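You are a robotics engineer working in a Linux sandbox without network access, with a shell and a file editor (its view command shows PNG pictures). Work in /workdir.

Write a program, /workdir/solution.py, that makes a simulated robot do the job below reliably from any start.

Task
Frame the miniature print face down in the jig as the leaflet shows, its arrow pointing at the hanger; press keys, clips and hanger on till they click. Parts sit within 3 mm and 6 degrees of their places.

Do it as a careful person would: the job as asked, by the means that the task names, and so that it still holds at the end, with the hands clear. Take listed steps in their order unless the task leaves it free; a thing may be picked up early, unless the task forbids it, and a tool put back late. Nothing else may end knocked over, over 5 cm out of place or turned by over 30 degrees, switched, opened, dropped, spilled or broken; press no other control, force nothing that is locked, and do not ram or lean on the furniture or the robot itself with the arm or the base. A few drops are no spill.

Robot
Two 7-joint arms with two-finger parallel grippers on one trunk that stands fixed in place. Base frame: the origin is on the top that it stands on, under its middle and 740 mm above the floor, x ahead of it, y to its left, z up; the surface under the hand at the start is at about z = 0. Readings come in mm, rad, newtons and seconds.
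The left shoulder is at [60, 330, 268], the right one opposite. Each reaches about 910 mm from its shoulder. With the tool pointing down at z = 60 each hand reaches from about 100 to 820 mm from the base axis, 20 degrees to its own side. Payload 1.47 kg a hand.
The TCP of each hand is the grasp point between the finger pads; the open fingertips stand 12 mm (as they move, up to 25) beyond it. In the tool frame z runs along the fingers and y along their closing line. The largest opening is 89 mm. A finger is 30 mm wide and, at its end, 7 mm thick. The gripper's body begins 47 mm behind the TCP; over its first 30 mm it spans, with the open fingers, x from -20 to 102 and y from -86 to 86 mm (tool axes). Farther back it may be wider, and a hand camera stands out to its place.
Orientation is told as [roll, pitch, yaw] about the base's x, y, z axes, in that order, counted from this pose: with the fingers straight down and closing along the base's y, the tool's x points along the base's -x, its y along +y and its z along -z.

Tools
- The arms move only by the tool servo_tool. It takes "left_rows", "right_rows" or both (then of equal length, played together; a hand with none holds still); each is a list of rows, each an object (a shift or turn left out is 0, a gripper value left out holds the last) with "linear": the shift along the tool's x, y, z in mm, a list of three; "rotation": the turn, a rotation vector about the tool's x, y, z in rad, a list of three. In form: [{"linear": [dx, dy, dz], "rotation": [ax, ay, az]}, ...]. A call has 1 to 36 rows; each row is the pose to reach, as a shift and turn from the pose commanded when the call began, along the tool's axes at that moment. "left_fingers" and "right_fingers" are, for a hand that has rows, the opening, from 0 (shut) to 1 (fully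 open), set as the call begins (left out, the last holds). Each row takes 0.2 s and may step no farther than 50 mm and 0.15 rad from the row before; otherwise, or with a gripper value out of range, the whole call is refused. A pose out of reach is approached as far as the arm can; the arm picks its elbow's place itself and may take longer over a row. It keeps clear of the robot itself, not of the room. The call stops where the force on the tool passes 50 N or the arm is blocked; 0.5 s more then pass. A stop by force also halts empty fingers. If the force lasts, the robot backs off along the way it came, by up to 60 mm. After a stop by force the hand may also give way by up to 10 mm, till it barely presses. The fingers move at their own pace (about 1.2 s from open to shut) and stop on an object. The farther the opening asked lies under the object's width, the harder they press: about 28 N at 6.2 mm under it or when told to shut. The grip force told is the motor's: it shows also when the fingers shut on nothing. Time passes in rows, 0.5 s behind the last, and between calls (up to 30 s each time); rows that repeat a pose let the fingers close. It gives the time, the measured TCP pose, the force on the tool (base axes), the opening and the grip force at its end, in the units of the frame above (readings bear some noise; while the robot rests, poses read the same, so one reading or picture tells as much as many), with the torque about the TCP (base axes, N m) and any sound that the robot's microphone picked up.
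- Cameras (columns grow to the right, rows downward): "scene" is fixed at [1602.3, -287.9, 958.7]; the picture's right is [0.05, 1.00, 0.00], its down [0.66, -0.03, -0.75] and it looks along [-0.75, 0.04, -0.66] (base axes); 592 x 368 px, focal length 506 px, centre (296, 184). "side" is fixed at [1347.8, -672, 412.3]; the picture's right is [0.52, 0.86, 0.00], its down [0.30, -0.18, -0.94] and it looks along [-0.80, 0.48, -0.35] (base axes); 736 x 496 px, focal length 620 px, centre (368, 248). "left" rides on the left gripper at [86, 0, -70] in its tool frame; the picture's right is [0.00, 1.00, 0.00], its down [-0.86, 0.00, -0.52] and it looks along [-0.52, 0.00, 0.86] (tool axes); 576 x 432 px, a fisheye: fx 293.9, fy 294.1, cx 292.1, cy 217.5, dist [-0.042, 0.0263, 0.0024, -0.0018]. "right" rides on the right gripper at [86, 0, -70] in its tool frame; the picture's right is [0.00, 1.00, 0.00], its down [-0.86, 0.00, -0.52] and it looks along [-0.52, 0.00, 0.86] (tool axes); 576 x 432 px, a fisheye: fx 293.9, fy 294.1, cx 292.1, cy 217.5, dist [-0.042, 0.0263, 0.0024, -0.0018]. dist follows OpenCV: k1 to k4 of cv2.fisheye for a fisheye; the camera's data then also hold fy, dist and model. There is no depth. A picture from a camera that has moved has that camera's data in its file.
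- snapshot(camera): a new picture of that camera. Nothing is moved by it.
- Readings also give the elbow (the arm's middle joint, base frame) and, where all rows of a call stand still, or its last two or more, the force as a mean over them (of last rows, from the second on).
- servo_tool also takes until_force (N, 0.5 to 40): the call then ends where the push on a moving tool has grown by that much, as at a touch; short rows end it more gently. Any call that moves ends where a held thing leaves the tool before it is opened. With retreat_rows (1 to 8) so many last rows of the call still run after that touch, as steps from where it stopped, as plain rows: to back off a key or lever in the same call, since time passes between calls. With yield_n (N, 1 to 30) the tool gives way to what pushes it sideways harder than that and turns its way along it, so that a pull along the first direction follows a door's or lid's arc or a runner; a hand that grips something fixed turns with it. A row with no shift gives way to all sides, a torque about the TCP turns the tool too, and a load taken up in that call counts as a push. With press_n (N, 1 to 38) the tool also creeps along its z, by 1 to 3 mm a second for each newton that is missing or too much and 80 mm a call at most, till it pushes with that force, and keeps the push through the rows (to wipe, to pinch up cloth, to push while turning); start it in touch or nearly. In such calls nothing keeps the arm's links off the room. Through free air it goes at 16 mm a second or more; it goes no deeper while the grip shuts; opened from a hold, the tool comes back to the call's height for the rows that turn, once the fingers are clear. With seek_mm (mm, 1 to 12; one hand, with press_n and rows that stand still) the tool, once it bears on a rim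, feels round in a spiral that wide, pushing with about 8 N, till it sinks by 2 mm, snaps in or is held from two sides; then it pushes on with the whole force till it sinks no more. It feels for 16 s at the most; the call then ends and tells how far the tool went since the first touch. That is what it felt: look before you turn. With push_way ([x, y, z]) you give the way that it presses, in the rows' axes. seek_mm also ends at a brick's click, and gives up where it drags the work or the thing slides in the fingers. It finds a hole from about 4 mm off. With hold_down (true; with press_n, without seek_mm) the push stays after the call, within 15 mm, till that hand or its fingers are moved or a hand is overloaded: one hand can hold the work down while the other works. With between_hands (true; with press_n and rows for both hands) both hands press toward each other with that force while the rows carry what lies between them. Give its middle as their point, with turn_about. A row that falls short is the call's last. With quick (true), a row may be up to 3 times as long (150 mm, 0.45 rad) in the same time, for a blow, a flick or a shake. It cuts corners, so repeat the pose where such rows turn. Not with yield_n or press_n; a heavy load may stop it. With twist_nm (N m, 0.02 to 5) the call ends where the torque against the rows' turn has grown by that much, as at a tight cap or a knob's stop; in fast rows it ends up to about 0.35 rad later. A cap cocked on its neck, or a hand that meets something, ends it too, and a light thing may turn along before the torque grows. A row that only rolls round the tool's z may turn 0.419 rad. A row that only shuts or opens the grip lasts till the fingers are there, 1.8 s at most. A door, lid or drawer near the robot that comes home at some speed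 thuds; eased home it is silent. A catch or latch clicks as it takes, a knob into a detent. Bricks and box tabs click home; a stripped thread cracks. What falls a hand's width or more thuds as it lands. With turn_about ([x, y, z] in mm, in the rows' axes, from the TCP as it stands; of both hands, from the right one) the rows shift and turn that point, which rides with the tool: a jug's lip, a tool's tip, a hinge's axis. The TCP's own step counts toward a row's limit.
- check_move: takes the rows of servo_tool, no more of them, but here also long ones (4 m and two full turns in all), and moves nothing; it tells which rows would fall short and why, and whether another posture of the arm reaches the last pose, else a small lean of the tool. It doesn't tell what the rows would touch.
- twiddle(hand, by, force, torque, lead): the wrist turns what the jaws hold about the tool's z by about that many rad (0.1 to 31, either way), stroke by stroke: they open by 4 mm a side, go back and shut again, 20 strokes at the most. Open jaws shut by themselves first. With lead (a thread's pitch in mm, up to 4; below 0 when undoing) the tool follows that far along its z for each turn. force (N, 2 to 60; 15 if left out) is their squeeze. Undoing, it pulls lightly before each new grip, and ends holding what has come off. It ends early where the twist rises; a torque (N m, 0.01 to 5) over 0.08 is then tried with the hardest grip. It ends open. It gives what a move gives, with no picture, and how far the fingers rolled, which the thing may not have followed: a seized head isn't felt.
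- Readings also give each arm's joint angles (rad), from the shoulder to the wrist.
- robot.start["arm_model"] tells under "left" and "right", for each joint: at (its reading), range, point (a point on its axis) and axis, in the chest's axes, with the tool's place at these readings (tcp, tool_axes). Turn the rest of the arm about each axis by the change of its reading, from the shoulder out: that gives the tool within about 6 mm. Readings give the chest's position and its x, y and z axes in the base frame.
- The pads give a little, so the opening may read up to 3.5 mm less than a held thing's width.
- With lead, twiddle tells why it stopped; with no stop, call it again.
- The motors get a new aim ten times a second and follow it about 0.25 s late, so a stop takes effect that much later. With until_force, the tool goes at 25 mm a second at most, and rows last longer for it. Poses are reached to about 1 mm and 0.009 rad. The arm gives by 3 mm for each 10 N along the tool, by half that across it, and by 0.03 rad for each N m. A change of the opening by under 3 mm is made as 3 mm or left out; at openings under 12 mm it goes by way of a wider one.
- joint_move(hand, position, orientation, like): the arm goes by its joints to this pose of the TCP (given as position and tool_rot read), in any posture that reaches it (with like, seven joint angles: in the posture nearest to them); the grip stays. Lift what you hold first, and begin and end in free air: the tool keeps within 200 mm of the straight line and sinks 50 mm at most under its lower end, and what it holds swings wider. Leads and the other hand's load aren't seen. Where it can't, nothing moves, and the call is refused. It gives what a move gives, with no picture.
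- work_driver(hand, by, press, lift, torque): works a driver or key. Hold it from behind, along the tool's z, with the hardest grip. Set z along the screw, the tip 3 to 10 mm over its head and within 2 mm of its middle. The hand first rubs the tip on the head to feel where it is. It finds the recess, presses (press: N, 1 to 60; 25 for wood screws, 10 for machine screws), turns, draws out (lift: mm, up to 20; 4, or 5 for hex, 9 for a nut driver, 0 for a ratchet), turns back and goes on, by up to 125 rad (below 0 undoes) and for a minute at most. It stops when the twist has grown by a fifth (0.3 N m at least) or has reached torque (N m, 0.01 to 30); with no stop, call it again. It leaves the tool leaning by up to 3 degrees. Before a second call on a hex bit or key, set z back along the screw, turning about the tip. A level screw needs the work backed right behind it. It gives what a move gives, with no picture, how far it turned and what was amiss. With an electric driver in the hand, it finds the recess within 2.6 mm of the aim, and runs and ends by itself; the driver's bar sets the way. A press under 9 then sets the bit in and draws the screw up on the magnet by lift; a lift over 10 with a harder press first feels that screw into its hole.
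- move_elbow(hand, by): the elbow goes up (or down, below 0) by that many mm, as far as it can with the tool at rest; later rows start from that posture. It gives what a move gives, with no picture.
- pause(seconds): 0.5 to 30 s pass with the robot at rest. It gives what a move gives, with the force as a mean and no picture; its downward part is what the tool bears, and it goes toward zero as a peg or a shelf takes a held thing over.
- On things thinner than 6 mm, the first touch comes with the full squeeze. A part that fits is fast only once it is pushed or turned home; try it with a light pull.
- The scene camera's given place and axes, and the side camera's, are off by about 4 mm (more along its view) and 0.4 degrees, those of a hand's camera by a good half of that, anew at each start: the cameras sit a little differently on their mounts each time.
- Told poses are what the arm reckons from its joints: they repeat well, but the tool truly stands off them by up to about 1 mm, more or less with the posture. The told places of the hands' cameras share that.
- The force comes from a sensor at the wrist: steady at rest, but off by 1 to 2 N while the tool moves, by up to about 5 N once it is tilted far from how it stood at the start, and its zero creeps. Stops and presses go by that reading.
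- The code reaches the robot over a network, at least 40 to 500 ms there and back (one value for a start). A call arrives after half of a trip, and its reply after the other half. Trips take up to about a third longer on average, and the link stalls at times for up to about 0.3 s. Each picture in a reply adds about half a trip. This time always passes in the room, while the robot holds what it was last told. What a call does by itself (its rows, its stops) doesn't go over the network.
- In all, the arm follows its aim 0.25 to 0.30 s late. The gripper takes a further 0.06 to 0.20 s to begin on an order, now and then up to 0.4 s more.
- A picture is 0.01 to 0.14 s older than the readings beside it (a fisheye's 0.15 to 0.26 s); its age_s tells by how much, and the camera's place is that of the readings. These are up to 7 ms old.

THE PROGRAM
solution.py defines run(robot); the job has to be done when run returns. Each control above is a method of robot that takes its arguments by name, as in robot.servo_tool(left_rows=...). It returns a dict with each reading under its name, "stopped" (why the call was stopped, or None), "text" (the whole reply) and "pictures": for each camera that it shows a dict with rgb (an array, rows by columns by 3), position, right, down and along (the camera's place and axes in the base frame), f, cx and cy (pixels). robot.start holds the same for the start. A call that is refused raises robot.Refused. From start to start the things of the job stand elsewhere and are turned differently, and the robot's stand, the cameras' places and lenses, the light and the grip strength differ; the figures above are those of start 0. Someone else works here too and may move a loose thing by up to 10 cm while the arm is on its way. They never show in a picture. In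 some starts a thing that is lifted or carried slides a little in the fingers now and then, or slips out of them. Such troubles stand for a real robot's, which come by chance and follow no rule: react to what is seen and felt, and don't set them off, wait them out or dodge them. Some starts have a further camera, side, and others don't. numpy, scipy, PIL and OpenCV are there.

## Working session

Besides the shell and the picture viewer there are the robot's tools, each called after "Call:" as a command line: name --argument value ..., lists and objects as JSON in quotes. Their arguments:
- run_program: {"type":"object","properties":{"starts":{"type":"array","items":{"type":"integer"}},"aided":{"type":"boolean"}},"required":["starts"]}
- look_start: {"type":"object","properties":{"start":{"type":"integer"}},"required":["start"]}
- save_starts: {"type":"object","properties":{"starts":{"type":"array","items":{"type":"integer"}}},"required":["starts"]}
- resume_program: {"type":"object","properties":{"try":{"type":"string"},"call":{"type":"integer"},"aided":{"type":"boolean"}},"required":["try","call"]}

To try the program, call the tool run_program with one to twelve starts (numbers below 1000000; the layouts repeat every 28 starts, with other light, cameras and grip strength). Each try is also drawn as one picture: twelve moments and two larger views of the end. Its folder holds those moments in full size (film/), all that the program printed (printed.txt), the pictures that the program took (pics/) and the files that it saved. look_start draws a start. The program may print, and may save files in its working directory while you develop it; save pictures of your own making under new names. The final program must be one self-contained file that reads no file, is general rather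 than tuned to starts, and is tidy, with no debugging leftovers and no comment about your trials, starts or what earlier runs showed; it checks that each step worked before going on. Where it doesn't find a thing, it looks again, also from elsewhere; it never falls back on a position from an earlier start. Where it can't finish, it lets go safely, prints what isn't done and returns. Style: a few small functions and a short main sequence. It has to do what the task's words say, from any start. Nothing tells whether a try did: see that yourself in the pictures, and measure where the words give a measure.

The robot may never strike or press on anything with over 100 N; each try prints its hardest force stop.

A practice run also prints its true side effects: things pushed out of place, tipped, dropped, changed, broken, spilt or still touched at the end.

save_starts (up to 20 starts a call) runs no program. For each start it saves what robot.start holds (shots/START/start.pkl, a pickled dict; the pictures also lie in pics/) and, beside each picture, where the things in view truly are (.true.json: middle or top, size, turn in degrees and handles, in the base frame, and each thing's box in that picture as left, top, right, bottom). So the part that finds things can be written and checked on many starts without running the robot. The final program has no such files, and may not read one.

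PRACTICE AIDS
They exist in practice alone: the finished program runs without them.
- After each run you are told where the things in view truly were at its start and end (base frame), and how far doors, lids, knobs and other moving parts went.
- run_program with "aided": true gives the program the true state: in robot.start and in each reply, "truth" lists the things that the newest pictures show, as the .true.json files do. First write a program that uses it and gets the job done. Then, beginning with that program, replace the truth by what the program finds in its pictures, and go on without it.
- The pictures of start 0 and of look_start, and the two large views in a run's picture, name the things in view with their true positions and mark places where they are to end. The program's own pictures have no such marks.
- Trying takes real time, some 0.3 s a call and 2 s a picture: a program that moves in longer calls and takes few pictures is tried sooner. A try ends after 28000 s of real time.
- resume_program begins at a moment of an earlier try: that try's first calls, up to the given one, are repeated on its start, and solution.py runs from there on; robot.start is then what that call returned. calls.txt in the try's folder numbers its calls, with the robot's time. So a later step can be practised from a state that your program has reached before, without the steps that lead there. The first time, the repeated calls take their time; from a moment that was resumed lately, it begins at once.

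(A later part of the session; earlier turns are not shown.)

```bash
cd /workdir/runs; sed -n '/TROUBLE dropped 774/,$p' 048_start1019/log.txt | grep -v "^   #\|  rail \|  jig\|  line\|^survey" | cut -c1-190 | head -70
```

```text
TROUBLE dropped 774
  lost at [ 586.98 -305.28   68.69]
gone []
  examine 0 [ 861.21 -332.16    9.  ] [0. 9.] clip 0.00/0.00 [ 854.8  -325.91    9.  ] tilt 0.00
  examine 0 [ 876.4 -423.2    9. ] [9.] clip 0.00/0.00 [ 883.22 -429.01    9.  ] tilt 0.00
  examine 0 [ 906.47 -394.81    9.  ] [9.] clip 0.00/0.00 [ 913.98 -399.69    9.  ] tilt 0.00
  examine 3 [ 398.93 -164.08    9.  ] [9.] clip 0.07/0.38 [ 386.44 -155.57   17.99] tilt 0.24
  examine 0 [ 903.71 -368.93    9.  ] [0. 9.] clip 0.00/0.00 [ 897.64 -362.34    9.  ] tilt 0.00
  examine 0 [ 911.3  -398.53    9.  ] [9.] clip 0.00/0.00 [ 904.81 -392.36    9.  ] tilt 0.00
  examine 0 [ 905.08 -370.12    9.  ] [0. 9.] clip 0.00/0.00 [ 912.27 -375.46    9.  ] tilt 0.00
  examine 0 [ 858.78 -324.76    9.  ] [0. 9.] clip 0.00/0.00 [ 861.43 -333.32    9.  ] tilt 0.00
  examine 3 [ 396.67 -162.84    9.  ] [9.] clip 0.01/0.24 [ 389.09 -157.98    9.69] tilt 0.00
  examine 3 [ 586.43 -315.57    9.  ] [ 9. 23.] fallen clip 0.69/0.69 [ 588.87 -318.67    9.97] tilt 0.00
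  pick fallen clip support 0.79 [-0.43  0.08 -0.1  -0.  ] cost 6.8 tilt 0.0 width 30 twist 0.009
  grip 23.6 0.1 [ 0.34 -0.14  0.31] twist 0.005
TROUBLE the fallen clip is not in the fingers 852
  lost at [ 588.64 -318.29    9.86]
gone []
  examine 3 [ 584.05 -319.11    9.  ] [ 9. 23.] fallen clip 0.60/0.62 [ 584.95 -321.71    9.96] tilt 0.00
  pick fallen clip support 0.82 [-0.18  0.16 -0.12 -0.01] cost 41.8 tilt 0.0 width 30 twist 0.005
  grip 24.0 0.2 [-0.26  0.23 -0.28] twist 0.0
TROUBLE the fallen clip is not in the fingers 906
  lost at [ 584.8  -321.61    9.84]
gone []
  examine 3 [ 411.53 -175.05    9.  ] [9.] clip 0.00/0.00 [ 418.33 -180.89    9.  ] tilt 0.00
  examine 3 [ 400.65 -164.41    9.  ] [9.] fallen clip 0.05/0.37 [ 396.81 -164.33    8.51] tilt 0.00
  examine 3 [ 579.73 -320.88    9.  ] [ 9. 23.] fallen clip 0.62/0.63 [ 581.78 -324.9     9.91] tilt 0.00
  pick fallen clip support 0.77 [ 0.3   0.34 -0.08  0.08] cost 76.8 tilt 0.0 width 30 twist 0.005
  grip 24.0 0.0 [-0.27 -0.1   0.42] twist 0.016
TROUBLE the fallen clip is not in the fingers 984
  lost at [ 582.12 -325.01    9.83]
gone []
  examine 3 [ 396.12 -163.59    9.  ] [9.] fallen clip 0.03/0.45 [ 395.03 -165.55   10.86] tilt 0.37
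  examine 3 [ 397.11 -164.6     9.  ] [9.] clip 0.00/0.00 [ 402.93 -171.41    9.  ] tilt 0.00
  examine 3 [ 410.48 -177.96    9.  ] [9.] clip 0.05/0.37 [ 404.14 -169.59   17.1 ] tilt 0.38
  examine 3 [ 415.38 -182.79    9.  ] [9.] fallen clip 0.13/0.37 [ 414.41 -181.73   10.19] tilt 0.00
  examine 3 [ 381.78 -164.53    9.  ] [9.] clip 0.08/0.29 [ 393.86 -160.91    7.86] tilt 0.00
  examine 3 [ 590.81 -327.47    9.  ] [9.] fallen clip 0.48/0.57 [ 580.3  -330.57   12.15] tilt 0.38
  examine 3 [ 581.45 -318.54    9.  ] [ 9. 23.] fallen clip 0.22/0.38 [ 584.24 -321.39    8.9 ] tilt 0.00
  examine 3 [ 583.48 -317.23    9.  ] [ 9. 23.] fallen clip 0.44/0.52 [ 591.72 -314.96    9.65] tilt 0.10
  examine 3 [ 387.85 -155.48    9.  ] [9.] clip 0.00/0.00 [ 381.04 -149.67    9.  ] tilt 0.00
  pick backing support 0.87 [-0.74  0.18 -0.72 -0.01] cost 0.0 tilt 0.0 width 55 twist -0.019
  grip 54.8 27.3 [ 0.03 -0.4   0.28] twist -0.012
  held  0.94 [-0.11  0.07 -0.16  0.   -0.45  0.01] 0.94 [-0.1   0.07 -0.21  0.   -0.49  0.  ]
  spot 1.4344525320055022
  put down [ 49. 252.] 0.041274355399536944
gone []
  examine 3 [ 577.2  -324.66    9.  ] [ 9. 23.] fallen clip 0.69/0.69 [ 578.58 -327.82    9.73] tilt 0.00
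TROUBLE no clip is in sight and free 1185
gone []
  pick fallen clip support 0.82 [-0.69 -0.06 -0.05 -0.  ] cost 76.8 tilt 0.0 width 30 twist -0.007
  grip 23.6 0.1 [-0.31 -0.53 -0.01] twist -0.007
TROUBLE the fallen clip is not in the fingers 1227
  lost at [ 577.59 -327.35    8.95]
gone []
  examine 3 [ 799.79 -365.13    9.  ] [9.] fallen clip 0.22/0.60 [ 800.31 -370.2     9.92] tilt 0.53
  examine 3 [ 573.54 -328.91    9.  ] [ 9. 23.] fallen clip 0.63/0.64 [ 575.16 -331.36    9.69] tilt 0.00
  pick fallen clip support 0.77 [-0.48  0.25 -0.14 -0.01] cost 48.0 tilt 0.0 width 30 twist 0.007
  grip 30.8 27.5 [-0.15 -0.18  0.06] twist 0.003
  held  0.77 [-0.05 -0.44 -0.08  0.   -0.21  0.46] 0.72 [-0.26 -0.1  -0.28  0.   -1.13  0.34]
  spot 1.5409322845152194
  put down [  31. -123.] 0.6767309774515855
gone []
  pick fallen clip support 0.88 [-0.52  0.05 -0.07  0.02] cost 0.9 tilt 0.0 width 30 twist -0.487
  grip 30.8 26.6 [ 0.54 -0.04  0.38] twist -0.44
  held  0.82 [-0.46 -0.32 -0.07  0.   -0.36  0.  ] 0.81 [-0.25 -0.33  0.06  0.   -1.15 -0.11]
  tipped [ 691.4  -369.6    34.59] [ 0.69  1.44 -0.92  0.98 -0.1   1.37  1.96] 16.013538622227003
gone []
  examine 3 [ 689.93 -380.11    9.  ] [9.] clip 0.84/0.84 [ 699.23 -381.18    9.82] tilt 0.00
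  pick clip support 0.88 [-0.01  0.32  0.09  0.  ] cost 1.5 tilt 0.0 width 12 twist -1.421
```

```bash
cd /workdir/dev; wc -l p*.py; cat p4_arm.py
```

```text
   204 p1_geom.py
   152 p2_view.py
    93 p3_find.py
   229 p4_arm.py
    65 p5_survey.py
   339 p6_parts.py
   579 p7_bench.py
   292 p8_steps.py
   108 p9_main.py
  2061 total


# ---------------------------------------------------------------- arms

HAND_TO_TOOL = np.diag([1.0, -1.0, -1.0, 1.0])
ROW_TIME = 0.2
ROOMY = 25.0
SAFE_Z = 66.0
TWISTS = (0.0, -0.5, 0.5, -1.0, -1.5, -1.9)
FINGERTIPS = np.array(list(product((-15, 15), (-40, 40), (-25,))), float)
HAND_BALLS = np.array([(0, 55, 62, 34), (0, -55, 62, 34), (0, 0, 110, 55), (82, 0, 76, 30), (50, 0, 90, 36),
                       (0, 45, 20, 18), (0, -45, 20, 18)], float)


class Arm:
    """One arm: its model, its last readings and the pose that it was last told to take."""

    def __init__(self, robot, side):
        self.robot, self.side, self.leaflet = robot, side, None
        self.model = {name: np.array(value) for name, value in robot.start["arm_model"][side].items()}
        self.chest = frame(robot.start["chest position"], np.transpose(robot.start["chest axes"]))
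        self.shoulder = apply(self.chest, self.model["point"][0])
        self.clicks, self.slope = 0, 0.0
        self._note(robot.start)
        self.goal, self.load, self.held = self.hand, FINGERTIPS, None
        self.mount, self.offsets = CAMERA_IN_HAND, []

    def _note(self, reply):
        self.text, self.stopped = reply["text"], reply["stopped"]
        self.clicks += any(line.startswith("heard") and ("snap" in line or "click" in line) for line in self.text.splitlines())
        self.joints = np.array(reply[self.side + "_joint angles"])
        self.opening = reply[self.side + "_gripper_width"]
        self.squeeze = reply[self.side + "_finger_force"]
        self.force = np.array(reply[self.side + "_contact_force"])
        roll, pitch, yaw = reply[self.side + "_tool_rot"]
        told = pose(*reply[self.side + "_position"], yaw, pitch, roll) @ pose(yaw=np.pi)
        self.hand = raised(told, self._height_error(told))

    def _height_error(self, hand):
        """How far the hand stands over its told pose: a joint that is a little off tells the more, the farther the arm reaches."""
        return self.slope * apart(hand, pose(*self.shoulder))

    def _told(self, hand):
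        return raised(hand, -self._height_error(hand))

    def _chain(self, joints):
        """Points and axes of the joints, and the hand's pose."""
        link, points, axes = self.chest, [], []
        for point, axis, turn in zip(self.model["point"], self.model["axis"], joints - self.model["at"]):
            points.append(apply(link, point))
            axes.append(link[:3, :3] @ axis)
            rotation = cv2.Rodrigues(axis * turn)[0]
            link = link @ frame(point - rotation @ point, rotation)
        tool = frame(self.model["tcp"], self.model["tool_axes"].T)
        return np.array(points), np.array(axes), link @ tool @ HAND_TO_TOOL

    def _solve(self, hand, joints):
        """Joint angles for a pose, with the upper arm's twist left as it is. None if out of reach."""
        for _ in range(40):
            points, axes, now = self._chain(joints)
            miss = np.r_[(hand - now)[:3, 3] / 300, cv2.Rodrigues(hand[:3, :3] @ now[:3, :3].T)[0].ravel()]
            if np.linalg.norm(miss) < 1e-3:
                middle = self.model["range"].mean(1)
                joints = middle + wrap(joints - middle)
                inside = (abs(joints - middle) < self.model["range"][:, 1] - middle - 0.06).all()
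                return joints if inside and joints[3] > 0.62 else None
            slopes = np.c_[np.cross(axes, now[:3, 3] - points) / 300, axes].T * (np.arange(7) != 2)
            change = slopes.T @ np.linalg.solve(slopes @ slopes.T + 1e-3 * np.eye(6), miss)
            joints = joints + change / max(1, 2 * abs(change).max())
        return None

    def _balls(self, joints):
        """Balls (middle, radius) that enclose the arm and the hand."""
        (shoulder, _, bend, elbow, wrist, _, flange), (_, side, upper, hinge, fore, across, _), hand = self._chain(joints)
        root = wrist + fore * ((elbow - wrist) @ fore)
        limbs = ((shoulder + 75 * side, shoulder + 65 * side + 85 * upper, 58), (shoulder + 65 * side + 40 * upper, shoulder + 130 * upper, 54),
                 (shoulder + 80 * upper, bend - 20 * upper, 52), (elbow + 15 * hinge, elbow - 70 * hinge, 55),
                 (elbow - 70 * hinge, root + 50 * fore, 55), (root + 50 * fore, wrist, 52),
                 (wrist + 55 * across, wrist - 55 * across, 48), (wrist, flange, 55))
        return np.vstack([np.c_[np.linspace(start, end, 8), np.full(8, radius)] for start, end, radius in limbs]
                         + [np.c_[apply(hand, HAND_BALLS[:, :3]), HAND_BALLS[:, 3]]])

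    def clearance(self, joints):
        """Gap between the arm and the leaflet, the trunk's pole or the board."""
        balls = self._balls(joints)
        local = apply(inv(self.leaflet), balls[:, :3])
        nearest = leaflet_points(np.clip(local[:, 1], -LEAFLET_SIZE[0] / 2, LEAFLET_SIZE[0] / 2),
                                 np.clip(local @ leaflet_points(0.0, 1.0), 0, LEAFLET_SIZE[1]))
        gaps = np.min([np.linalg.norm(local - nearest, axis=1), np.hypot(*balls[:, :2].T) - 45], 0) - balls[:, 3]
        return min(gaps.min(), (balls[:-2, 2] - balls[:-2, 3]).min() - BOARD_Z)

    def posture(self, hand, sink):
        """The elbow-up posture that keeps clearest of the room at a pose and so far under it, and that clearance."""
        sign = 1 if self.side == "right" else -1
        bearing = np.arctan2(*(hand[:2, 3] - self.shoulder[:2])[::-1])
        best, widest = None, -6.0
        for twist in TWISTS:
            seed = np.array([sign * bearing - twist, 0.3, twist, 1.9, 0, 1.0, sign * wrap(bearing - yaw_of(hand))])
            low = self._solve(raised(hand, -sink), seed)
            high = None if low is None else self._solve(hand, low)
            if high is not None and abs(high - low).max() < 0.6 + sink / 200:
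                gap = min(self.clearance(low), self.clearance(high))
                if gap > widest + 1:
                    best, widest = high, gap
            if widest > ROOMY:
                break
        return best, widest

    def room(self, hand, rise=0.0):
        """The clearance at a pose and up to so far over it; very low where it is out of reach."""
        joints, gap = self.posture(raised(hand, rise), rise)
        return -1e3 if joints is None or joints[3] < 0.72 else min(gap, ROOMY)

    def glide(self, target, speed=150.0, hold=0, opening=None, **options):
        """Straight move at about that many mm a second, then so many rows at rest."""
        while True:
            move = six_of(inv(self._told(self.goal) @ HAND_TO_TOOL) @ self._told(target) @ HAND_TO_TOOL)
            count = int(max(np.linalg.norm(move[:3]) / (speed * ROW_TIME), np.linalg.norm(move[3:]) / 0.13)) + 1
            shares = np.minimum(np.arange(1, min(count + hold, 36) + 1) / count, 1)
            rows = [{"linear": list(move[:3] * share), "rotation": list(move[3:] * share)} for share in shares]
            fingers = {} if opening is None else {self.side + "_fingers": float(np.clip(opening / FULL_OPEN, 0, 1))}
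            self._note(self.robot.servo_tool(**{self.side + "_rows": rows}, **fingers, **options))
            if "press_n" in options or "measured one" in self.text:
                self.goal = self.hand
            elif self.stopped:
                way, gone = (target - self.goal)[:3, 3], (self.hand - self.goal)[:3, 3]
                self.goal = between(self.goal, target, gone @ way / max(way @ way, 1e-6))
            else:
                self.goal = between(self.goal, target, shares[-1])
            if self.stopped or shares[-1] == 1:
                return not self.stopped

    def shift(self, x=0.0, y=0.0, z=0.0, **options):
        return self.glide(pose(x, y, z) @ self.goal, **options)

    def set_opening(self, opening):
        for _ in range(2):
            if self.glide(self.goal, hold=2 + int(abs(opening - self.opening) / 14), opening=opening):
                break

    def correct(self, target):
        """Goes to a nearby pose by a detour, as the motors ignore steps of under a millimetre."""
        self.glide(pose(3, 3, 5) @ target @ pose(yaw=0.02))
        self.glide(target, hold=2)

    def touch_down(self, depth):
        """Goes down till the tool touches something, by that much at the most."""
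        self.shift(z=-depth, speed=15, until_force=3, hold=1)

    def press(self, *forces):
        """Pushes straight down with each force in turn, till something clicks, and eases off again."""
        clicks = self.clicks
        for force in forces:
            self.glide(self.goal, hold=6, press_n=force, yield_n=1)
            print('  press', force, self.hand[:3, 3], self.force)
            if self.clicks > clicks:
                break
        self.glide(self.goal, hold=5 + int(force / 12), press_n=1, yield_n=1)

    def _lowest(self, hand):
        return apply(hand, self.load)[:, 2].min()

    def _swing(self, joints, end, splits=2):
        """Goes to a pose by the joints. Where that is refused it goes in halves, or at last in a straight line."""
        angles = Rotation.from_matrix((end @ pose(yaw=np.pi))[:3, :3]).as_euler("xyz")
        try:
            self._note(self.robot.joint_move(hand=self.side, position=list(self._told(end)[:3, 3]), orientation=list(angles), like=list(joints)))
        except self.robot.Refused:
            print('  refused', splits, self.joints, joints)
            if not splits:
                return self.glide(end)
            middle = (self.joints + joints) / 2
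            return self._swing(middle, self._chain(middle)[2], splits - 1) and self._swing(joints, end, splits - 1)
        self.goal = self.hand if self.stopped else end
        return not self.stopped

    def route(self, target, sink=0.0, floor=SAFE_Z):
        """The lowest clear way to a pose, as its raised start, its raised end and the joints there; or None."""
        for rise in (0, 20, 45, 80, 130, 200, 300):
            start, end = (raised(place, max(0, floor + rise - self._lowest(place))) for place in (self.goal, target))
            first, last = self._solve(start, self.joints), self.posture(end, sink + (end - target)[2, 3])[0]
            if last is None:
                continue
            path = np.linspace(self.joints if first is None else first, last, 16)[1:]
            least = 0.8 * min(self.clearance(path[0]), self.clearance(last), ROOMY) - 1
            if all(self._lowest(self._chain(joints)[2]) > floor - 6 and self.clearance(joints) > least for joints in path):
                return start, end, last
        return None

    def travel(self, target, sink=0.0, floor=SAFE_Z):
        """Goes to a pose from which the hand can sink by that much, with fingers and load above the floor height on the way."""
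        route = self.route(target, sink, floor)
        if route is None:
            raise Trouble("no clear way for the %s arm" % self.side)
        start, end, joints = route
        risen = start[2, 3] < self.goal[2, 3] + 1 or self.glide(start)
        if not (risen and self._swing(joints, end) and self.glide(target, hold=2)):
            raise Trouble("the %s arm was stopped on its way" % self.side)

    def gauge(self, spots):
        """Touches the first of these bare spots that it has room for, to learn whether the told height is off."""
        hands = (pose(*spot[:3, 3], yaw_of(self.goal) + turn) @ pose(z=tip_depth(0)) for spot in spots for turn in (0, 1, -1, 2, -2))
        hand = next((hand for hand in hands if self.room(hand, 50) > 15 and self.route(raised(hand, 16), 24)), None)
        if hand is None:
            return
        self.travel(raised(hand, 50), 58)
        self.glide(raised(hand, 30), opening=0, hold=7)
        self.glide(raised(hand, 14))
        self.touch_down(22)
        error = (hand - self.hand)[2, 3]
        print('  gauge', self.side, error, hand[:3, 3], self.stopped, self.force)
        if self.stopped and 1 < abs(error) < 7:
            self.slope += error / apart(hand, pose(*self.shoulder))
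            self.goal = raised(self.goal, error)
        self.glide(raised(hand, 50))
        self.set_opening(FULL_OPEN)

    def look(self):
        """A picture. The camera's told place is steadier than the hand's, but stands off it by a fixed shift."""
        picture = self.robot.snapshot(camera=self.side)["pictures"][self.side]
        self.offsets.append((camera_place(picture) @ inv(CAMERA_IN_HAND) - self._told(self.hand))[:3, 3])
        return View(picture, self.mount, self.opening, np.mean(self.offsets, 0) - (0, 0, self._height_error(self.hand)))


def camera_pose(point, distance, yaw, lean):
    """Hand pose whose camera looks at the point from the side that yaw tells, leaning so far from the vertical."""
    hand = pose(yaw=yaw, pitch=lean - np.arcsin(-CAMERA_IN_HAND[0, 2]))
    camera = hand @ CAMERA_IN_HAND
    return pose(*(point - camera[:3, 3] - distance * camera[:3, 2])) @ hand
```

```bash
cd /workdir/dev; cat p7_bench.py
```

```text
# ---------------------------------------------------------------- the bench

LEFT_PARK = pose(350, 330, 330, yaw=-0.6 * np.pi)
RIGHT_PARK = pose(80, -130, 150, np.pi / 2)
HOVER = 50.0
TILTS = (0.0, 0.3, 0.5, 0.7, 0.85, 1.0)


class Bench:
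    """The two arms, the jig and all that is known about the parts. trails tells where each kind was last moved from and to,
    misses in which poses the hand has tried something that didn't get it any further."""

    def __init__(self, robot):
        self.robot, self.right, self.left = robot, Arm(robot, "right"), Arm(robot, "left")
        self.jig = self.board = None
        self.fitted, self.loose, self.rests, self.misses = [], [], [], []
        self.trails = {kind: [] for kind in KIT}
        self.surveys, self.depth_error, self.flaws = 0, 0.0, []

    def find_place(self):
        """Finds the jig and the leaflet. Where the hands hide the jig, they rise and the cameras look again."""
        pictures = self.robot.start["pictures"]
        for _ in range(3):
            views = [View(picture, opening=FULL_OPEN if name in ("left", "right") else None) for name, picture in pictures.items()]
            jig = find_jig(views)
            if jig is not None:
                break
            self.left.shift(y=60, z=70, hold=2)
            self.right.shift(z=70, hold=2)
            pictures = {name: self.robot.snapshot(camera=name)["pictures"][name] for name in pictures}
        else:
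            raise Trouble("the jig is not in sight")
        self.left.leaflet = self.right.leaflet = find_leaflet(views, jig)
        self.left.travel(LEFT_PARK, floor=170)
        self.right.gauge([raised(jig, PLATE_H)])
        self.jig = calibrate(self.right, jig)
        self.board, self.fitted = self.jig @ pose(-JIG_ON_BOARD), [Part(PLATE, self.jig)]
        self.left.leaflet = self.right.leaflet = measure_leaflet(self.right)

    def survey(self):
        """Looks over the whole board, each time from another side, for the loose parts that aren't where they were."""
        self.right.set_opening(FULL_OPEN)
        views = survey_views(self.right, self.board, (0, 1.3, -0.6, 0.6, -1.3)[self.surveys % 5])
        self.follow_jig(best_views(views, self.jig[:3, 3], 4))
        gone = [part for part in self.fitted if self.pushed_out(part, views)] + [part for part in self.loose if self.moved(part, views)]
        for part in gone:
            (self.loose if part in self.loose else self.fitted).remove(part)
            self.trails[part.kind.family] = [part.place] + self.trails[part.kind.family][:2]
        print('gone', [part.kind.name for part in gone])
        for kind in filter(self.missing, KIT):
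            for find in candidates(kind, views, self.board, self.loose + self.fitted, self.trails[kind]):
                self.loose += [self.recognised(part, gone) for part in self.confirmed(find, views)]
                if not self.missing(kind):
                    break
        self.search_pockets(views)
        self.surveys += 1
        print('survey', ' '.join('%s:%.2f' % (p.kind.name[:8], p.score) for p in self.loose if p.kind is not BLOCK), 'missing', [k.name for k in KIT if k is not BLOCK and self.missing(k)])

    def follow_jig(self, views):
        """The jig stands loose on the board. Where it has been pushed, all that is fitted in it has gone along."""
        seeds = [self.jig] + [self.jig @ pose(x, y, yaw=turn) for x, y, turn in TRIALS[1:9, :3] * (12, 12, 0.12)]
        best = max(narrowed(views, JIG, seeds, (7, 7, 0, 0, 0, 0.06)), key=lambda found: found.support, default=Fit(self.jig))
        shift = best.place @ inv(self.jig)
        print('  jig', best.support, six_of(inv(self.jig) @ best.place)[[0, 1, 5]] * [1, 1, 57])
        if best.support > 0.5 and apart(best.place, self.jig) + 70 * abs(yaw_of(shift)) > 1.2:
            self.jig = best.place
            for part in self.fitted:
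                part.place = shift @ part.place

    def search_pockets(self, views):
        """A key that is nowhere else may have fallen into a pocket."""
        for seat in self.jig @ KEY_SEATS if len(self.frame_parts(RAILS)) == len(RAIL_SEATS) else ():
            known = any(part.kind.family is KEY and apart(part.place, seat) < 12 for part in self.loose + self.fitted)
            if self.missing(KEY) and not known and shows_key(best_views(views, seat[:3, 3], 3), seat, self.board):
                print('  key in its pocket')
                self.fitted.append(Part(KEY, seat, found=self.surveys))

    def bare_spots(self, near):
        """Places on the board that nothing lies on or close to, the nearest first."""
        points = ground(self.board, np.subtract(BOARD_HALF, 25), BOARD_Z, 12.0).reshape(-1, 3)
        taken = cKDTree(np.vstack([footprint(part, 4.0)[:, :2] for part in self.loose + self.fitted + self.rests]))
        return sorted((pose(*point) for point in points[taken.query(points[:, :2])[0] > 28]), key=lambda spot: apart(spot, near))[:60]

    def missing(self, kind):
        return KIT[kind] > sum(part.kind.family is kind for part in self.loose + self.fitted)

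    def moved(self, part, views):
        """Whether a loose part is no longer at its place. If it is, that place is brought up to date."""
        spread = (3, 3, 0.5, 0, 0, 3 / part.kind.shape.radius)
        found = fit(best_views(views, part.place[:3, 3], 4), part.kind.shape, part.place, spread, self.hiding(part))
        if found.support > 0.68:
            part.place = levelled(found.place)
        return found.support <= 0.68

    def pushed_out(self, part, views):
        """Whether a rail that no key holds yet has left its place in the jig."""
        if part.kind not in RAILS or self.keys_in(part):
            return False
        others = [(other.kind.shape, other.place) for other in self.fitted if other is not part]
        found = fit(best_views(views, part.place[:3, 3], 4), part.kind.shape, part.place, (4, 4, 1, 0.02, 0.02, 0.04), others)
        print('  rail', found.support, six_of(inv(part.place) @ found.place))
        return found.support < 0.45 or apart(found.place, part.place) > 3

    def confirmed(self, find, views):
        """The part that a find turns out to be, in a list; else an empty one. A small part may have fallen, and gets a closer look."""
        if any(mistaken(find, other) for other in self.around(find)):
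            return []
        if self.surveys and find.kind in RAILS + SHEETS and find.support < 0.8:
            fits = resting_fits(find.kind, views, find.place, TRIALS[:9, :3] * (2, 6, 0), self.board, self.around(find))
            find.place = levelled(max(fits + [find], key=lambda found: found.support).place)
        if find.kind is PRINT and any(shows_picture(view, find.place) for view in best_views(views, find.place[:3, 3], 1)):
            find.kind = OVERTURNED[PRINT]
        if not self.surveys or find.kind not in FALLEN:
            return [find] * bool(find.score > (0.17 if find.kind is PANE else 0.28))
        part = examine(self.right, find, self.board, self.around(find))
        if part.kind in FALLEN[KEY] and self.trails[KEY] and apply(inv(part.place), self.trails[KEY][0][:3, 3])[0] > 0:
            part.place = part.place @ pose(yaw=np.pi)
        return [part] * bool(part.score > 0.6 and not any(mistaken(part, other) for other in self.around(part)))

    def recognised(self, part, gone):
        """A part that turns up again just where it was is the same as before, and a key that was pushed a little is still on its head."""
        same = [old for old in gone if old.kind.family is part.kind.family and overlap(part, old) > 0.8
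                and np.linalg.norm((old.place - part.place)[:3, 3]) < 2.5]
        if part.kind is KEY and any(old.kind is KEY_ON_ITS_HEAD and apart(old.place, part.place) < 30 for old in gone):
            part = replace(part, kind=KEY_ON_ITS_HEAD, place=part.place @ pose(yaw=np.pi / 2))
        return same[0] if same else replace(part, found=self.surveys)

    def hiding(self, part):
        """Shape and pose of all that may hide some of the part."""
        return [(other.kind.shape, other.place) for other in self.around(part) if other.place[2, 3] >= part.place[2, 3] - 6]

    def around(self, part, within=70):
        return [other for other in self.loose + self.fitted if other is not part
                and apart(other.place, part.place) < other.kind.shape.radius + part.kind.shape.radius + within]

    def covers(self, part):
        """The loose parts that lie on this one."""
        return [other for other in self.around(part) if other in self.loose and other.kind is not BLOCK
                and overlap(part, other) > 0.01 and rests_on(other, part)]

    def misgiving(self, hand):
        """A cost for trying once more what has failed."""
        return 35 * sum(apart(hand, miss) < 12 and abs((inv(miss) @ hand)[1, 1]) > 0.98 for miss in self.misses)

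    def frame_parts(self, kinds):
        return [part for part in self.fitted if part.kind in kinds]

    def keys_in(self, rail):
        pockets = [rail.place @ pose(end * (rail.kind.shape.high[0] - 16)) for end in (1, -1)]
        return [key for key in self.loose + self.fitted if key.kind.family is KEY and min(apart(key.place, pocket) for pocket in pockets) < 5
                and abs(key.place[2, 3] - rail.place[2, 3] - 4) < 6]


# ---------------------------------------------------------------- choosing grips and free spots

@dataclass
class Grip:
    """The hand's pose in a part's frame, the part's width there, and how awkward that is."""
    hand: np.ndarray
    width: float
    cost: float = 0.0


def grip_at(x, yaw, tip, width, tilt=0.0):
    """A tilted hand pinches with the fingers' lower corner."""
    corner = pose(-5 / np.tan(2 * tilt), pitch=-tilt) @ pose(15) if tilt else pose()
    return Grip(pose(x, 0, tip, yaw) @ corner @ pose(z=tip_depth(width)), width)


def finger_room(hand, width, others, spare=3.0):
    """How far the fingers, opened by the spare on each side, stay from other parts; negative where they hit one."""
    for margin in (0.5, 2, 4, 6):
        slabs = [(15, width / 2, 7, 0), (15, width / 2, 7, 8), (9, width / 2, 14, 13), (18, width / 2, 21, 32), (22, 0, 70, 68)]
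        points = np.array([(x, side * y, up - tip_depth(width)) for half, inner, thick, up in slabs for side in (1, -1)
                           for x in np.linspace(-half - margin, half + margin, 11)
                           for y in np.linspace(inner + 1, inner + spare + thick + margin, 6)])
        points = apply(hand, points)
        for other in others:
            local = apply(inv(other.place), points)
            if (local[:, 2] < other.kind.shape.span(local)[1] + 0.2).any():
                return margin - 2
    return 6


def awkwardness(arm, hand):
    """A cost for lack of room, at a pose and on the way down to it."""
    return 0.6 * (ROOMY - arm.room(hand, HOVER))


def best_grip(bench, arm, part, grips, seats=()):
    """The least awkward of the grips, for taking the part and bringing it to one of the seats; or None."""
    best = None
    for grip in sorted(grips, key=lambda grip: grip.cost):
        if best and grip.cost >= best.cost:
            break
        tips = apply(part.place @ grip.hand, np.c_[box(15, grip.width / 2), np.full(4, -tip_depth(grip.width))])
        if (tips[:, 2] < heights(tips, bench.board, ()) - 1).any():
            continue
        fingers = finger_room(part.place @ grip.hand, grip.width, bench.around(part))
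        cost = grip.cost + 1.5 * (6 - fingers) + bench.misgiving(part.place @ grip.hand)
        if fingers < 0 or (best and cost >= best.cost):
            continue
        cost += awkwardness(arm, part.place @ grip.hand)
        if cost < 100:
            cost += min([awkwardness(arm, seat @ grip.hand) for seat in seats] or [0])
        if cost < (best.cost if best else 100):
            best = Grip(grip.hand, grip.width, cost)
    return best


def fitting_grips(kind):
    """The part's grips, the cheapest being those that leave most of it in the camera's view."""
    grips = [grip_at(*grip) for grip in kind.grips]
    for grip in grips:
        ahead = inv(grip.hand)[0, 3] - (20 if kind in SHEETS else 0)
        turn = abs(wrap(yaw_of(grip.hand), kind.shape.period if kind is CLIP else np.pi))
        grip.cost = 0.12 * abs(ahead) + 3 * turn + 40 * tilt_of(grip.hand)
    return grips


def towing_grips(arm, part):
    """Grips for which the hand may lean outward, so as to reach far, or stand off the middle of a small part, to keep off a wall."""
    outward = np.arctan2(*(part.place[:2, 3] - arm.shoulder[:2])[::-1])
    grips = []
    for tow, tilt in product(part.kind.tows, TILTS[:1] if part.kind in SHEETS else TILTS):
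        turn = abs(wrap(yaw_of(part.place) + tow[1] - outward))
        cost = 3 * tilt + tilt * turn + 0.1 * abs(tow[0]) + 9 * (tow[3] < 5)
        asides = (0, 10, -10, 17, -17) if part.kind.family in FALLEN and not tilt else (0,)
        if not tilt or turn < 1.3:
            grips += [Grip(grip_at(*tow, tilt).hand @ pose(aside), tow[3], cost + 0.4 * abs(aside)) for aside in asides]
    return grips


def free_spots(bench, held, turns, count):
    """For each turn of a held part so many places where it can be put down, with their costs, the cheapest first.
    The place that it came from is not among them, as it may have hidden something."""
    arm, part, points = held.arm, Part(held.part.kind, held.place()), ground(bench.board, BOARD_HALF, BOARD_Z, 3.0)
    free = heights(points, bench.board, bench.loose + bench.fitted + bench.rests + [held.part]) <= BOARD_Z
    gaps = 3 * cv2.distanceTransform(np.uint8(free), cv2.DIST_L2, 3) * on_board(points, bench.board, 12)
    reach, way = (np.linalg.norm(points[..., :2] - point[:2], axis=2) for point in (arm.shoulder, part.place[:3, 3]))
    spots = []
    for turn in turns:
        yaw = yaw_of(part.place) + turn
        gap = cv2.erode(gaps, np.uint8(pattern(part.kind.shape, yaw - yaw_of(bench.board), 3.0, 5) > 0), borderValue=0)
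        cost = np.where(gap > 7, 0.5 * np.maximum(35 - gap, 0) + 0.05 * np.maximum(abs(reach - 500) - 90, 0) + 0.01 * way + abs(turn), np.inf)
        for _ in range(count):
            row, col = np.unravel_index(cost.argmin(), cost.shape)
            spots.append((cost[row, col], pose(*points[row, col], yaw)))
            cv2.circle(cost, (int(col), int(row)), 9, np.inf, -1)
    return sorted((spot for spot in spots if np.isfinite(spot[0])), key=lambda spot: spot[0])


def spot_for(bench, held):
    """The free spot where the held part is easiest to put down and to take up again."""
    arm, kind, best, least = held.arm, held.part.kind, None, 100
    for cost, spot in free_spots(bench, held, np.arange(-8, 8) * np.pi / 8, 14):
        if cost > least - 3:
            break
        hand = held.hand_for(spot)
        cost += awkwardness(arm, hand) if finger_room(hand, held.width, bench.around(Part(kind, spot))) > 1 else np.inf
        again = cost < least and best_grip(bench, getattr(bench, kind.side), Part(kind, spot), fitting_grips(kind))
< truncated lines 264-304 >
        return abs(self.arm.opening - self.width) < 4 and self.arm.squeeze > 4

    def check(self):
        if not self.still_held():
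            raise Trouble("the %s is not in the fingers" % self.part.kind.name)

    def locate(self, view):
        """Finds the part in a picture: it sits as it was gripped, or has slid down in the fingers. False if it isn't there."""
        kind, guess = self.part.kind, view.hand @ self.in_hand
        axes, turn = abs(self.in_hand[:3, :3].T), 0.2 if kind is CLIP else 0.015
        steady, slid = (fit([view], kind.shape, raised(guess, -down), np.r_[axes @ shifts, axes @ (0, tip, turn)])
                        for down, shifts, tip in ((0, (2.0, 1.5, 0.4), 0.02), (3.5, (0.6, 1.0, 3.5), 0.08)))
        found = slid if slid.support > steady.support + (0.08 if apart(steady.place, guess) < 1.2 else -0.05) else steady
        print('  held', 'SLID' if found is slid else '', *['%.2f %s' % (f.support, six_of(inv(guess) @ f.place) * [1, 1, 1, 57, 57, 57]) for f in (steady, slid)])
        clear = found.support > (0.3 if kind is KEY else 0.45)
        if clear:
            self.in_hand = inv(view.hand) @ found.place
        return clear

    def release(self, spare=3.5):
        self.arm.set_opening(self.width + 2 * spare)
        self.arm.load, self.arm.held = FINGERTIPS, None

    def place(self):
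        return self.arm.hand @ self.in_hand


def shut_on(arm, kind, width):
    """Sheets are held lightly, lest they buckle."""
    arm.set_opening(width - 2 if kind in SHEETS and kind.family is not BACKING else max(width - 7, 0))


def pick(bench, arm, part, grip):
    """Looks at the part once more, takes it and lifts it."""
    kind, others = part.kind, bench.around(part)
    if arm is bench.left:
        bench.right.travel(bench.jig @ RIGHT_PARK)
        arm.gauge(bench.bare_spots(part.place))
    arm.travel(raised(part.place @ grip.hand, HOVER), HOVER)
    arm.set_opening(min(grip.width + 45, FULL_OPEN))
    bench.loose.remove(part)
    bench.trails[kind.family] = [part.place]
    seen = fit([arm.look()], kind.shape, part.place, (5, 5, 0.5 if arm is bench.right else 3, 0, 0, 4 / kind.shape.radius), bench.hiding(part))
    print('  pick', kind.name, 'support %.2f' % seen.support, six_of(inv(part.place) @ seen.place)[[0, 1, 2, 5]], 'cost %.1f tilt %.1f width %d' % (grip.cost, tilt_of(grip.hand), grip.width), 'twist', arm.joints[2])
    if seen.support < 0.5:
        raise Trouble("the %s is not where it was" % kind.name)
    if arm is bench.right:
        part.place = seen.place
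    hand = part.place @ grip.hand
    bench.misses.append(hand)
    spare = 3 + np.clip(finger_room(hand, grip.width, others) - 1.5, 0, 4)
    if kind in SHEETS and tilt_of(grip.hand) > 0.1:
        hand, spare = raised(hand, -2), min(spare, 4)
    arm.glide(raised(hand, 22), opening=grip.width + 2 * spare, hold=4)
    arm.glide(hand, speed=25, until_force=4, hold=1)
    if (arm.hand - part.place @ grip.hand)[2, 3] > 2:
        raise Trouble("the fingers met something beside the %s" % kind.name)
    shut_on(arm, kind, grip.width)
    print('  grip', arm.opening, arm.squeeze, (arm.hand - hand)[:3, 3], 'twist', arm.joints[2])
    held = Held(arm, part, inv(arm.hand) @ part.place, grip.width)
    held.in_hand[1, 3] = inv(grip.hand)[1, 3]
    held.check()
    if kind in SHEETS and abs(part.place[2, 3] - BOARD_Z - BLOCK.shape.height) < 2:
        bench.rests.append(Part(REST, part.place))
    arm.shift(z=HOVER, speed=80, hold=2)
    held.check()
    if arm is bench.right and not held.locate(arm.look()):
        if kind.family not in FALLEN:
            arm.touch_down(HOVER + 1)
            held.release(5)
        raise Trouble("the %s sits badly in the fingers" % kind.name)
    bench.misses.pop()
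    return held


def put_down(bench, held):
    """Sets the held part on a free spot of the board."""
    arm, part = held.arm, held.part
    spot = spot_for(bench, held)
    arm.travel(held.hand_for(raised(spot, 20)), 20)
    held.check()
    arm.touch_down(22)
    print('  put down', (inv(bench.jig) @ spot)[:2, 3], held.height_over(spot))
    held.release(5)
    arm.shift(z=HOVER)
    part.place = spot
    bench.loose.append(part)


def wipe(arm, hand, way, opening=0, floor=SAFE_Z):
    """Feels for the surface at about this pose and draws the fingertips along just over it, by that much or till they meet a stop."""
    arm.set_opening(opening)
    arm.travel(raised(hand, 20), 20, floor)
    arm.touch_down(23)
    start, back = raised(arm.goal, 0.7), -3 * way / np.linalg.norm(way)
    print('  wipe down', (arm.hand - hand)[:3, 3], arm.force)
    arm.shift(*back + (0, 0, 4))
    arm.glide(pose(*back / 3) @ start, hold=1)
    arm.glide(pose(*way) @ start, speed=20, until_force=5, hold=1)
    print('  wipe', (arm.hand - hand)[:3, 3], way, bool(arm.stopped), arm.force)
    arm.shift(*back)
    arm.shift(z=30)


def plucking_grips(bench, part):
    """A part's pose as if it lay level, and grips in which the fingers stand level around it, however it leans."""
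    shape = part.kind.shape
    centre = pose(*(shape.low + shape.high) / 2, shape.height / 2)
    level = pose(*(part.place @ centre)[:3, 3], yaw_of(part.place)) @ inv(centre)
    points = apply(inv(level) @ part.place, shape.edges[:, :3])
    widths = {yaw: 2 * abs(apply(pose(yaw=-yaw), points)[:, 1]).max() for yaw in np.arange(-4, 4) * np.pi / 4}
    grips = [(0, yaw, shape.height / 2 - 2, width + 4) for yaw, width in widths.items()]
    if part.kind in RAILS + SHEETS:
        level[2, 3] = heights(footprint(part), bench.board, bench.around(part)).min()
        grips = both_ways((x, 0, 0.7, np.ptp(points[:, 1]), 0.25) for x in (0, 25, -25, 45, -45))
    return level, [Grip(inv(part.place) @ level @ grip_at(*grip).hand, grip[3], 0.1 * abs(grip[0]) + grip[3] - min(widths.values())) for grip in grips]


def snatching_grips(part):
    """Level grips around whichever piece of a small part stands out."""
    points = apply(part.place, part.kind.shape.edges[:, :3])
    low, high = points.min(0), points.max(0)
    for yaw, aside, tip in product(np.arange(32) * np.pi / 16, (0, 8, 14, 18, 22), np.arange(low[2] + 1, high[2] - 3.5, 2.0)):
        tips = pose(*(low + high)[:2] / 2, tip, yaw) @ pose(aside)
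        local = apply(inv(tips), points)
        pinched, passed = (local[(abs(local[:, 0]) < half) & (local[:, 2] > over), 1] for half, over in ((13.5, 2), (17, -1)))
        if len(pinched) > 0.12 * len(points):
            width = np.ptp(passed) + 1
            hand = tips @ pose(0, (passed.min() + passed.max()) / 2, tip_depth(width))
            yield Grip(inv(part.place) @ hand, width, 0.5 * width + 40 * (1 - len(pinched) / len(points)))


def pushes(bench, part):
    """The ways to push a part with both fingertips, which lean forward lest they climb it: merit, first pose, shift and opening."""
    others, points, grips = bench.around(part, 130), footprint(part, 3.0), plucking_grips(bench, part)[1]
    taken = cKDTree(np.vstack([footprint(other, 4.0)[:, :2] for other in others]))
    for axes, side, aside in product((part.place, bench.jig), np.arange(4) * np.pi / 2, (0, 5, -5, 10, -10, 16, -16)):
        line = pose(*points.mean(0)[:2], 0, yaw_of(axes) + side) @ pose(y=aside)
        local, ahead = apply(inv(line), points), line[:3, 0]
        opening = np.clip(np.ptp(local[:, 1]) - 20 - 2 * abs(aside), 0, 45)
        back = local[:, 0].min() - 5 - 0.25 * part.kind.shape.height
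        floor = heights(apply(line, np.c_[box(2, opening / 2 + 7, back), np.zeros(4)]), bench.board, others).max()
        hand = line @ pose(back, 0, floor, np.pi, -0.25) @ pose(15, 0, tip_depth(opening))
        met = local[[np.argmin(local[:, 0] + 50 * (abs(local[:, 1] - y) > 4)) for y in (opening / 2 + 3, -opening / 2 - 3)]]
        fault = 0.3 * abs(aside) + 0.3 * np.ptp(met[:, 0]) + 0.3 * max(floor - local[:, 2].min(), 0)
        rubs = [np.mean(heights(points + length * ahead, bench.board, others) > points[:, 2] + 2) for length in range(0, 121, 5)]
        for length in range(0, 121, 5) if floor < met[:, 2].min() + 2.5 else ():
            shift, way = pose(*length * ahead), (length + met[:, 0].min() - back) * ahead
            rub = max(rubs[:length // 5 + 1]) - rubs[0]
            if (rub > 0.06 or not on_board(apply(shift, points), bench.board, 3).all()
                    or finger_room(pose(*way) @ raised(hand, 1), opening, others, 0) < 0):
                break
            if length in (20, 35, 55, 85, 120) and finger_room(raised(hand, 1), opening, others, 0) >= 0:
                room = max(finger_room(shift @ part.place @ grip.hand, grip.width, others) for grip in grips[::2])
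                gap = np.minimum(taken.query(apply(shift, points)[:, :2])[0], 20).mean()
                yield 4 * min(room, 2) + gap - 0.03 * length - 250 * rub - fault, hand, way, opening


def nudge(bench, part):
    """Pushes a part that the fingers can't get around to where they can. False if there is no way to push it."""
    arm = bench.right
    for merit, hand, way, opening in sorted(pushes(bench, part), key=lambda push: bench.misgiving(push[1]) - push[0]):
        if min(arm.room(hand, HOVER), arm.room(pose(*way) @ hand, HOVER)) > 5:
            print('  nudge', part.kind.name, merit, part.place[:3, 3], way)
            bench.loose.remove(part)
            bench.trails[part.kind.family] = [pose(*way) @ part.place, part.place]
            bench.misses.append(hand)
            wipe(arm, hand, way, opening)
            return True
    return False


def pluck(bench, part):
    """Takes a part that leans or is hemmed in as well as it can be taken, so that it can settle on a free spot.
    Where the fingers don't fit around it, snatching and pushing are tried in turn."""
    arm, (level, grips) = bench.right, plucking_grips(bench, part)
    grip = best_grip(bench, arm, part, grips)
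    if grip is None and part.kind in SHEETS and footprint(part)[:, 2].min() > BOARD_Z + 4:
        level, grip = part.place, best_grip(bench, arm, part, fitting_grips(part.kind))
    if grip is None:
        grip = best_grip(bench, arm, part, snatching_grips(part) if part.kind.family in FALLEN else ())
        print('  snatch', grip and grip.cost, len(bench.misses))
        if (grip is None or len(bench.misses) % 2) and nudge(bench, part):
            return
    if grip is None:
        raise Trouble("the %s can't be got at" % part.kind.name)
    hand = part.place @ grip.hand
    bench.loose.remove(part)
    bench.misses.append(hand)
    arm.set_opening(grip.width + 6)
    arm.travel(raised(hand, 25), 25)
    arm.touch_down(28)
    for under in (2, 5, 8) if part.kind in SHEETS else (grip.width,):
        arm.set_opening(grip.width - under)
        if arm.squeeze > 8:
            break
    print('  pluck', part.kind.name, grip.width, arm.opening, arm.squeeze, (arm.hand - hand)[:3, 3])
    held = Held(arm, part, inv(arm.hand) @ (part.place if part.kind in FALLEN[CLIP] else level), max(arm.opening, 9))
    arm.shift(z=HOVER, speed=80, hold=2)
    held.check()
    put_down(bench, held)


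def move_away(bench, part):
    """Takes a part that is in the way, or too far off, to a free spot within easy reach."""
    grip = best_grip(bench, bench.right, part, towing_grips(bench.right, part) + fitting_grips(part.kind))
    if grip is None:
        return pluck(bench, part)
    put_down(bench, pick(bench, bench.right, part, grip))


def set_upright(bench, part):
    """Gives a fallen part a quarter turn toward its base."""
    arm = bench.right
    grip = best_grip(bench, arm, part, fitting_grips(part.kind))
    if grip is None:
        return move_away(bench, part)
    held = pick(bench, arm, part, grip)
    arm.travel(raised(tipping_pose(bench, held), 25), 25)
    held.check()
    arm.touch_down(28)
    print('  tipped', arm.hand[:3, 3], arm.joints, arm.clearance(arm.joints))
    bench.trails[part.kind.family] = [pose(*-60 * arm.hand[:3, 0]) @ held.place()]
    held.release(6)
    arm.shift(z=HOVER)


def tidy(bench):
    """Surveys the board, rights what leans or has fallen over, and takes what is loose out of the rails and off the jig."""
    for _ in range(9):
        bench.survey()
        small = [part for part in bench.loose if part.kind.family in FALLEN]
        chores = ([(pluck, part) for part in small if tilt_of(part.place) > 0.3]
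                  + [(pluck, part) for part in bench.loose if part.kind in SHEETS and part.kind.family is not BACKING and abs(part.place[2, 1]) > 0.1]
                  + [(move_away, key) for rail in bench.loose if rail.kind in RAILS for key in bench.keys_in(rail)]
                  + [(set_upright, part) for part in small if part.kind not in FALLEN]
                  + [(move_away, part) for part in bench.loose if part.kind is not BLOCK and overlap(part, bench.fitted[0]) > 0.05])
        if not chores:
            return
        chore, part = chores[0]
        chore(bench, part)


def take(bench, kind, seats=()):
    """Takes the handiest loose part of the kind, first clearing what lies on it or drawing it nearer."""
    arm, grips = getattr(bench, kind.side), fitting_grips(kind)
    for _ in range(4):
        parts = [part for part in bench.loose if part.kind is kind]
        free = [part for part in parts if not bench.covers(part)]
        options = [(best_grip(bench, arm, part, grips, seats), part) for part in free]
        grip, part = min(options, key=lambda option: option[0].cost if option[0] else np.inf, default=(None, None))
        if grip and (grip.cost < 10 or kind in SHEETS or arm.room(part.place @ grip.hand) > 15):
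            return pick(bench, arm, part, grip)
        tows = [(best_grip(bench, bench.right, part, towing_grips(bench.right, part)), part) for part in free]
        if any(tow for tow, _ in tows):
            move_away(bench, min(tows, key=lambda option: option[0].cost if option[0] else np.inf)[1])
        else:
            move_away(bench, obstacle(bench, kind, parts))
            bench.survey()
    raise Trouble("no %s can be got at" % kind.name)


def obstacle(bench, kind, parts):
    """The loose part that has to give way: the nearest to these, else one of them. One that wasn't found may lie under the backing."""
    movable = [other for other in bench.loose if other.kind is not BLOCK and not bench.covers(other)]
    if parts:
        outline = cKDTree(footprint(parts[0])[:, :2])
        gaps = {other: outline.query(footprint(other)[:, :2])[0].min() + 12 * (other is parts[0]) for other in movable}
        suspects = sorted((other for other in gaps if gaps[other] < 13), key=gaps.get)
    else:
        hidden = bench.missing(kind.family) and kind not in RAILS
        suspects = [other for other in movable if hidden and other.kind.family is BACKING and other.place[2, 3] > BOARD_Z + 1]
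    if not suspects:
        raise Trouble("no %s is in sight and free" % kind.name)
    return suspects[0]
```

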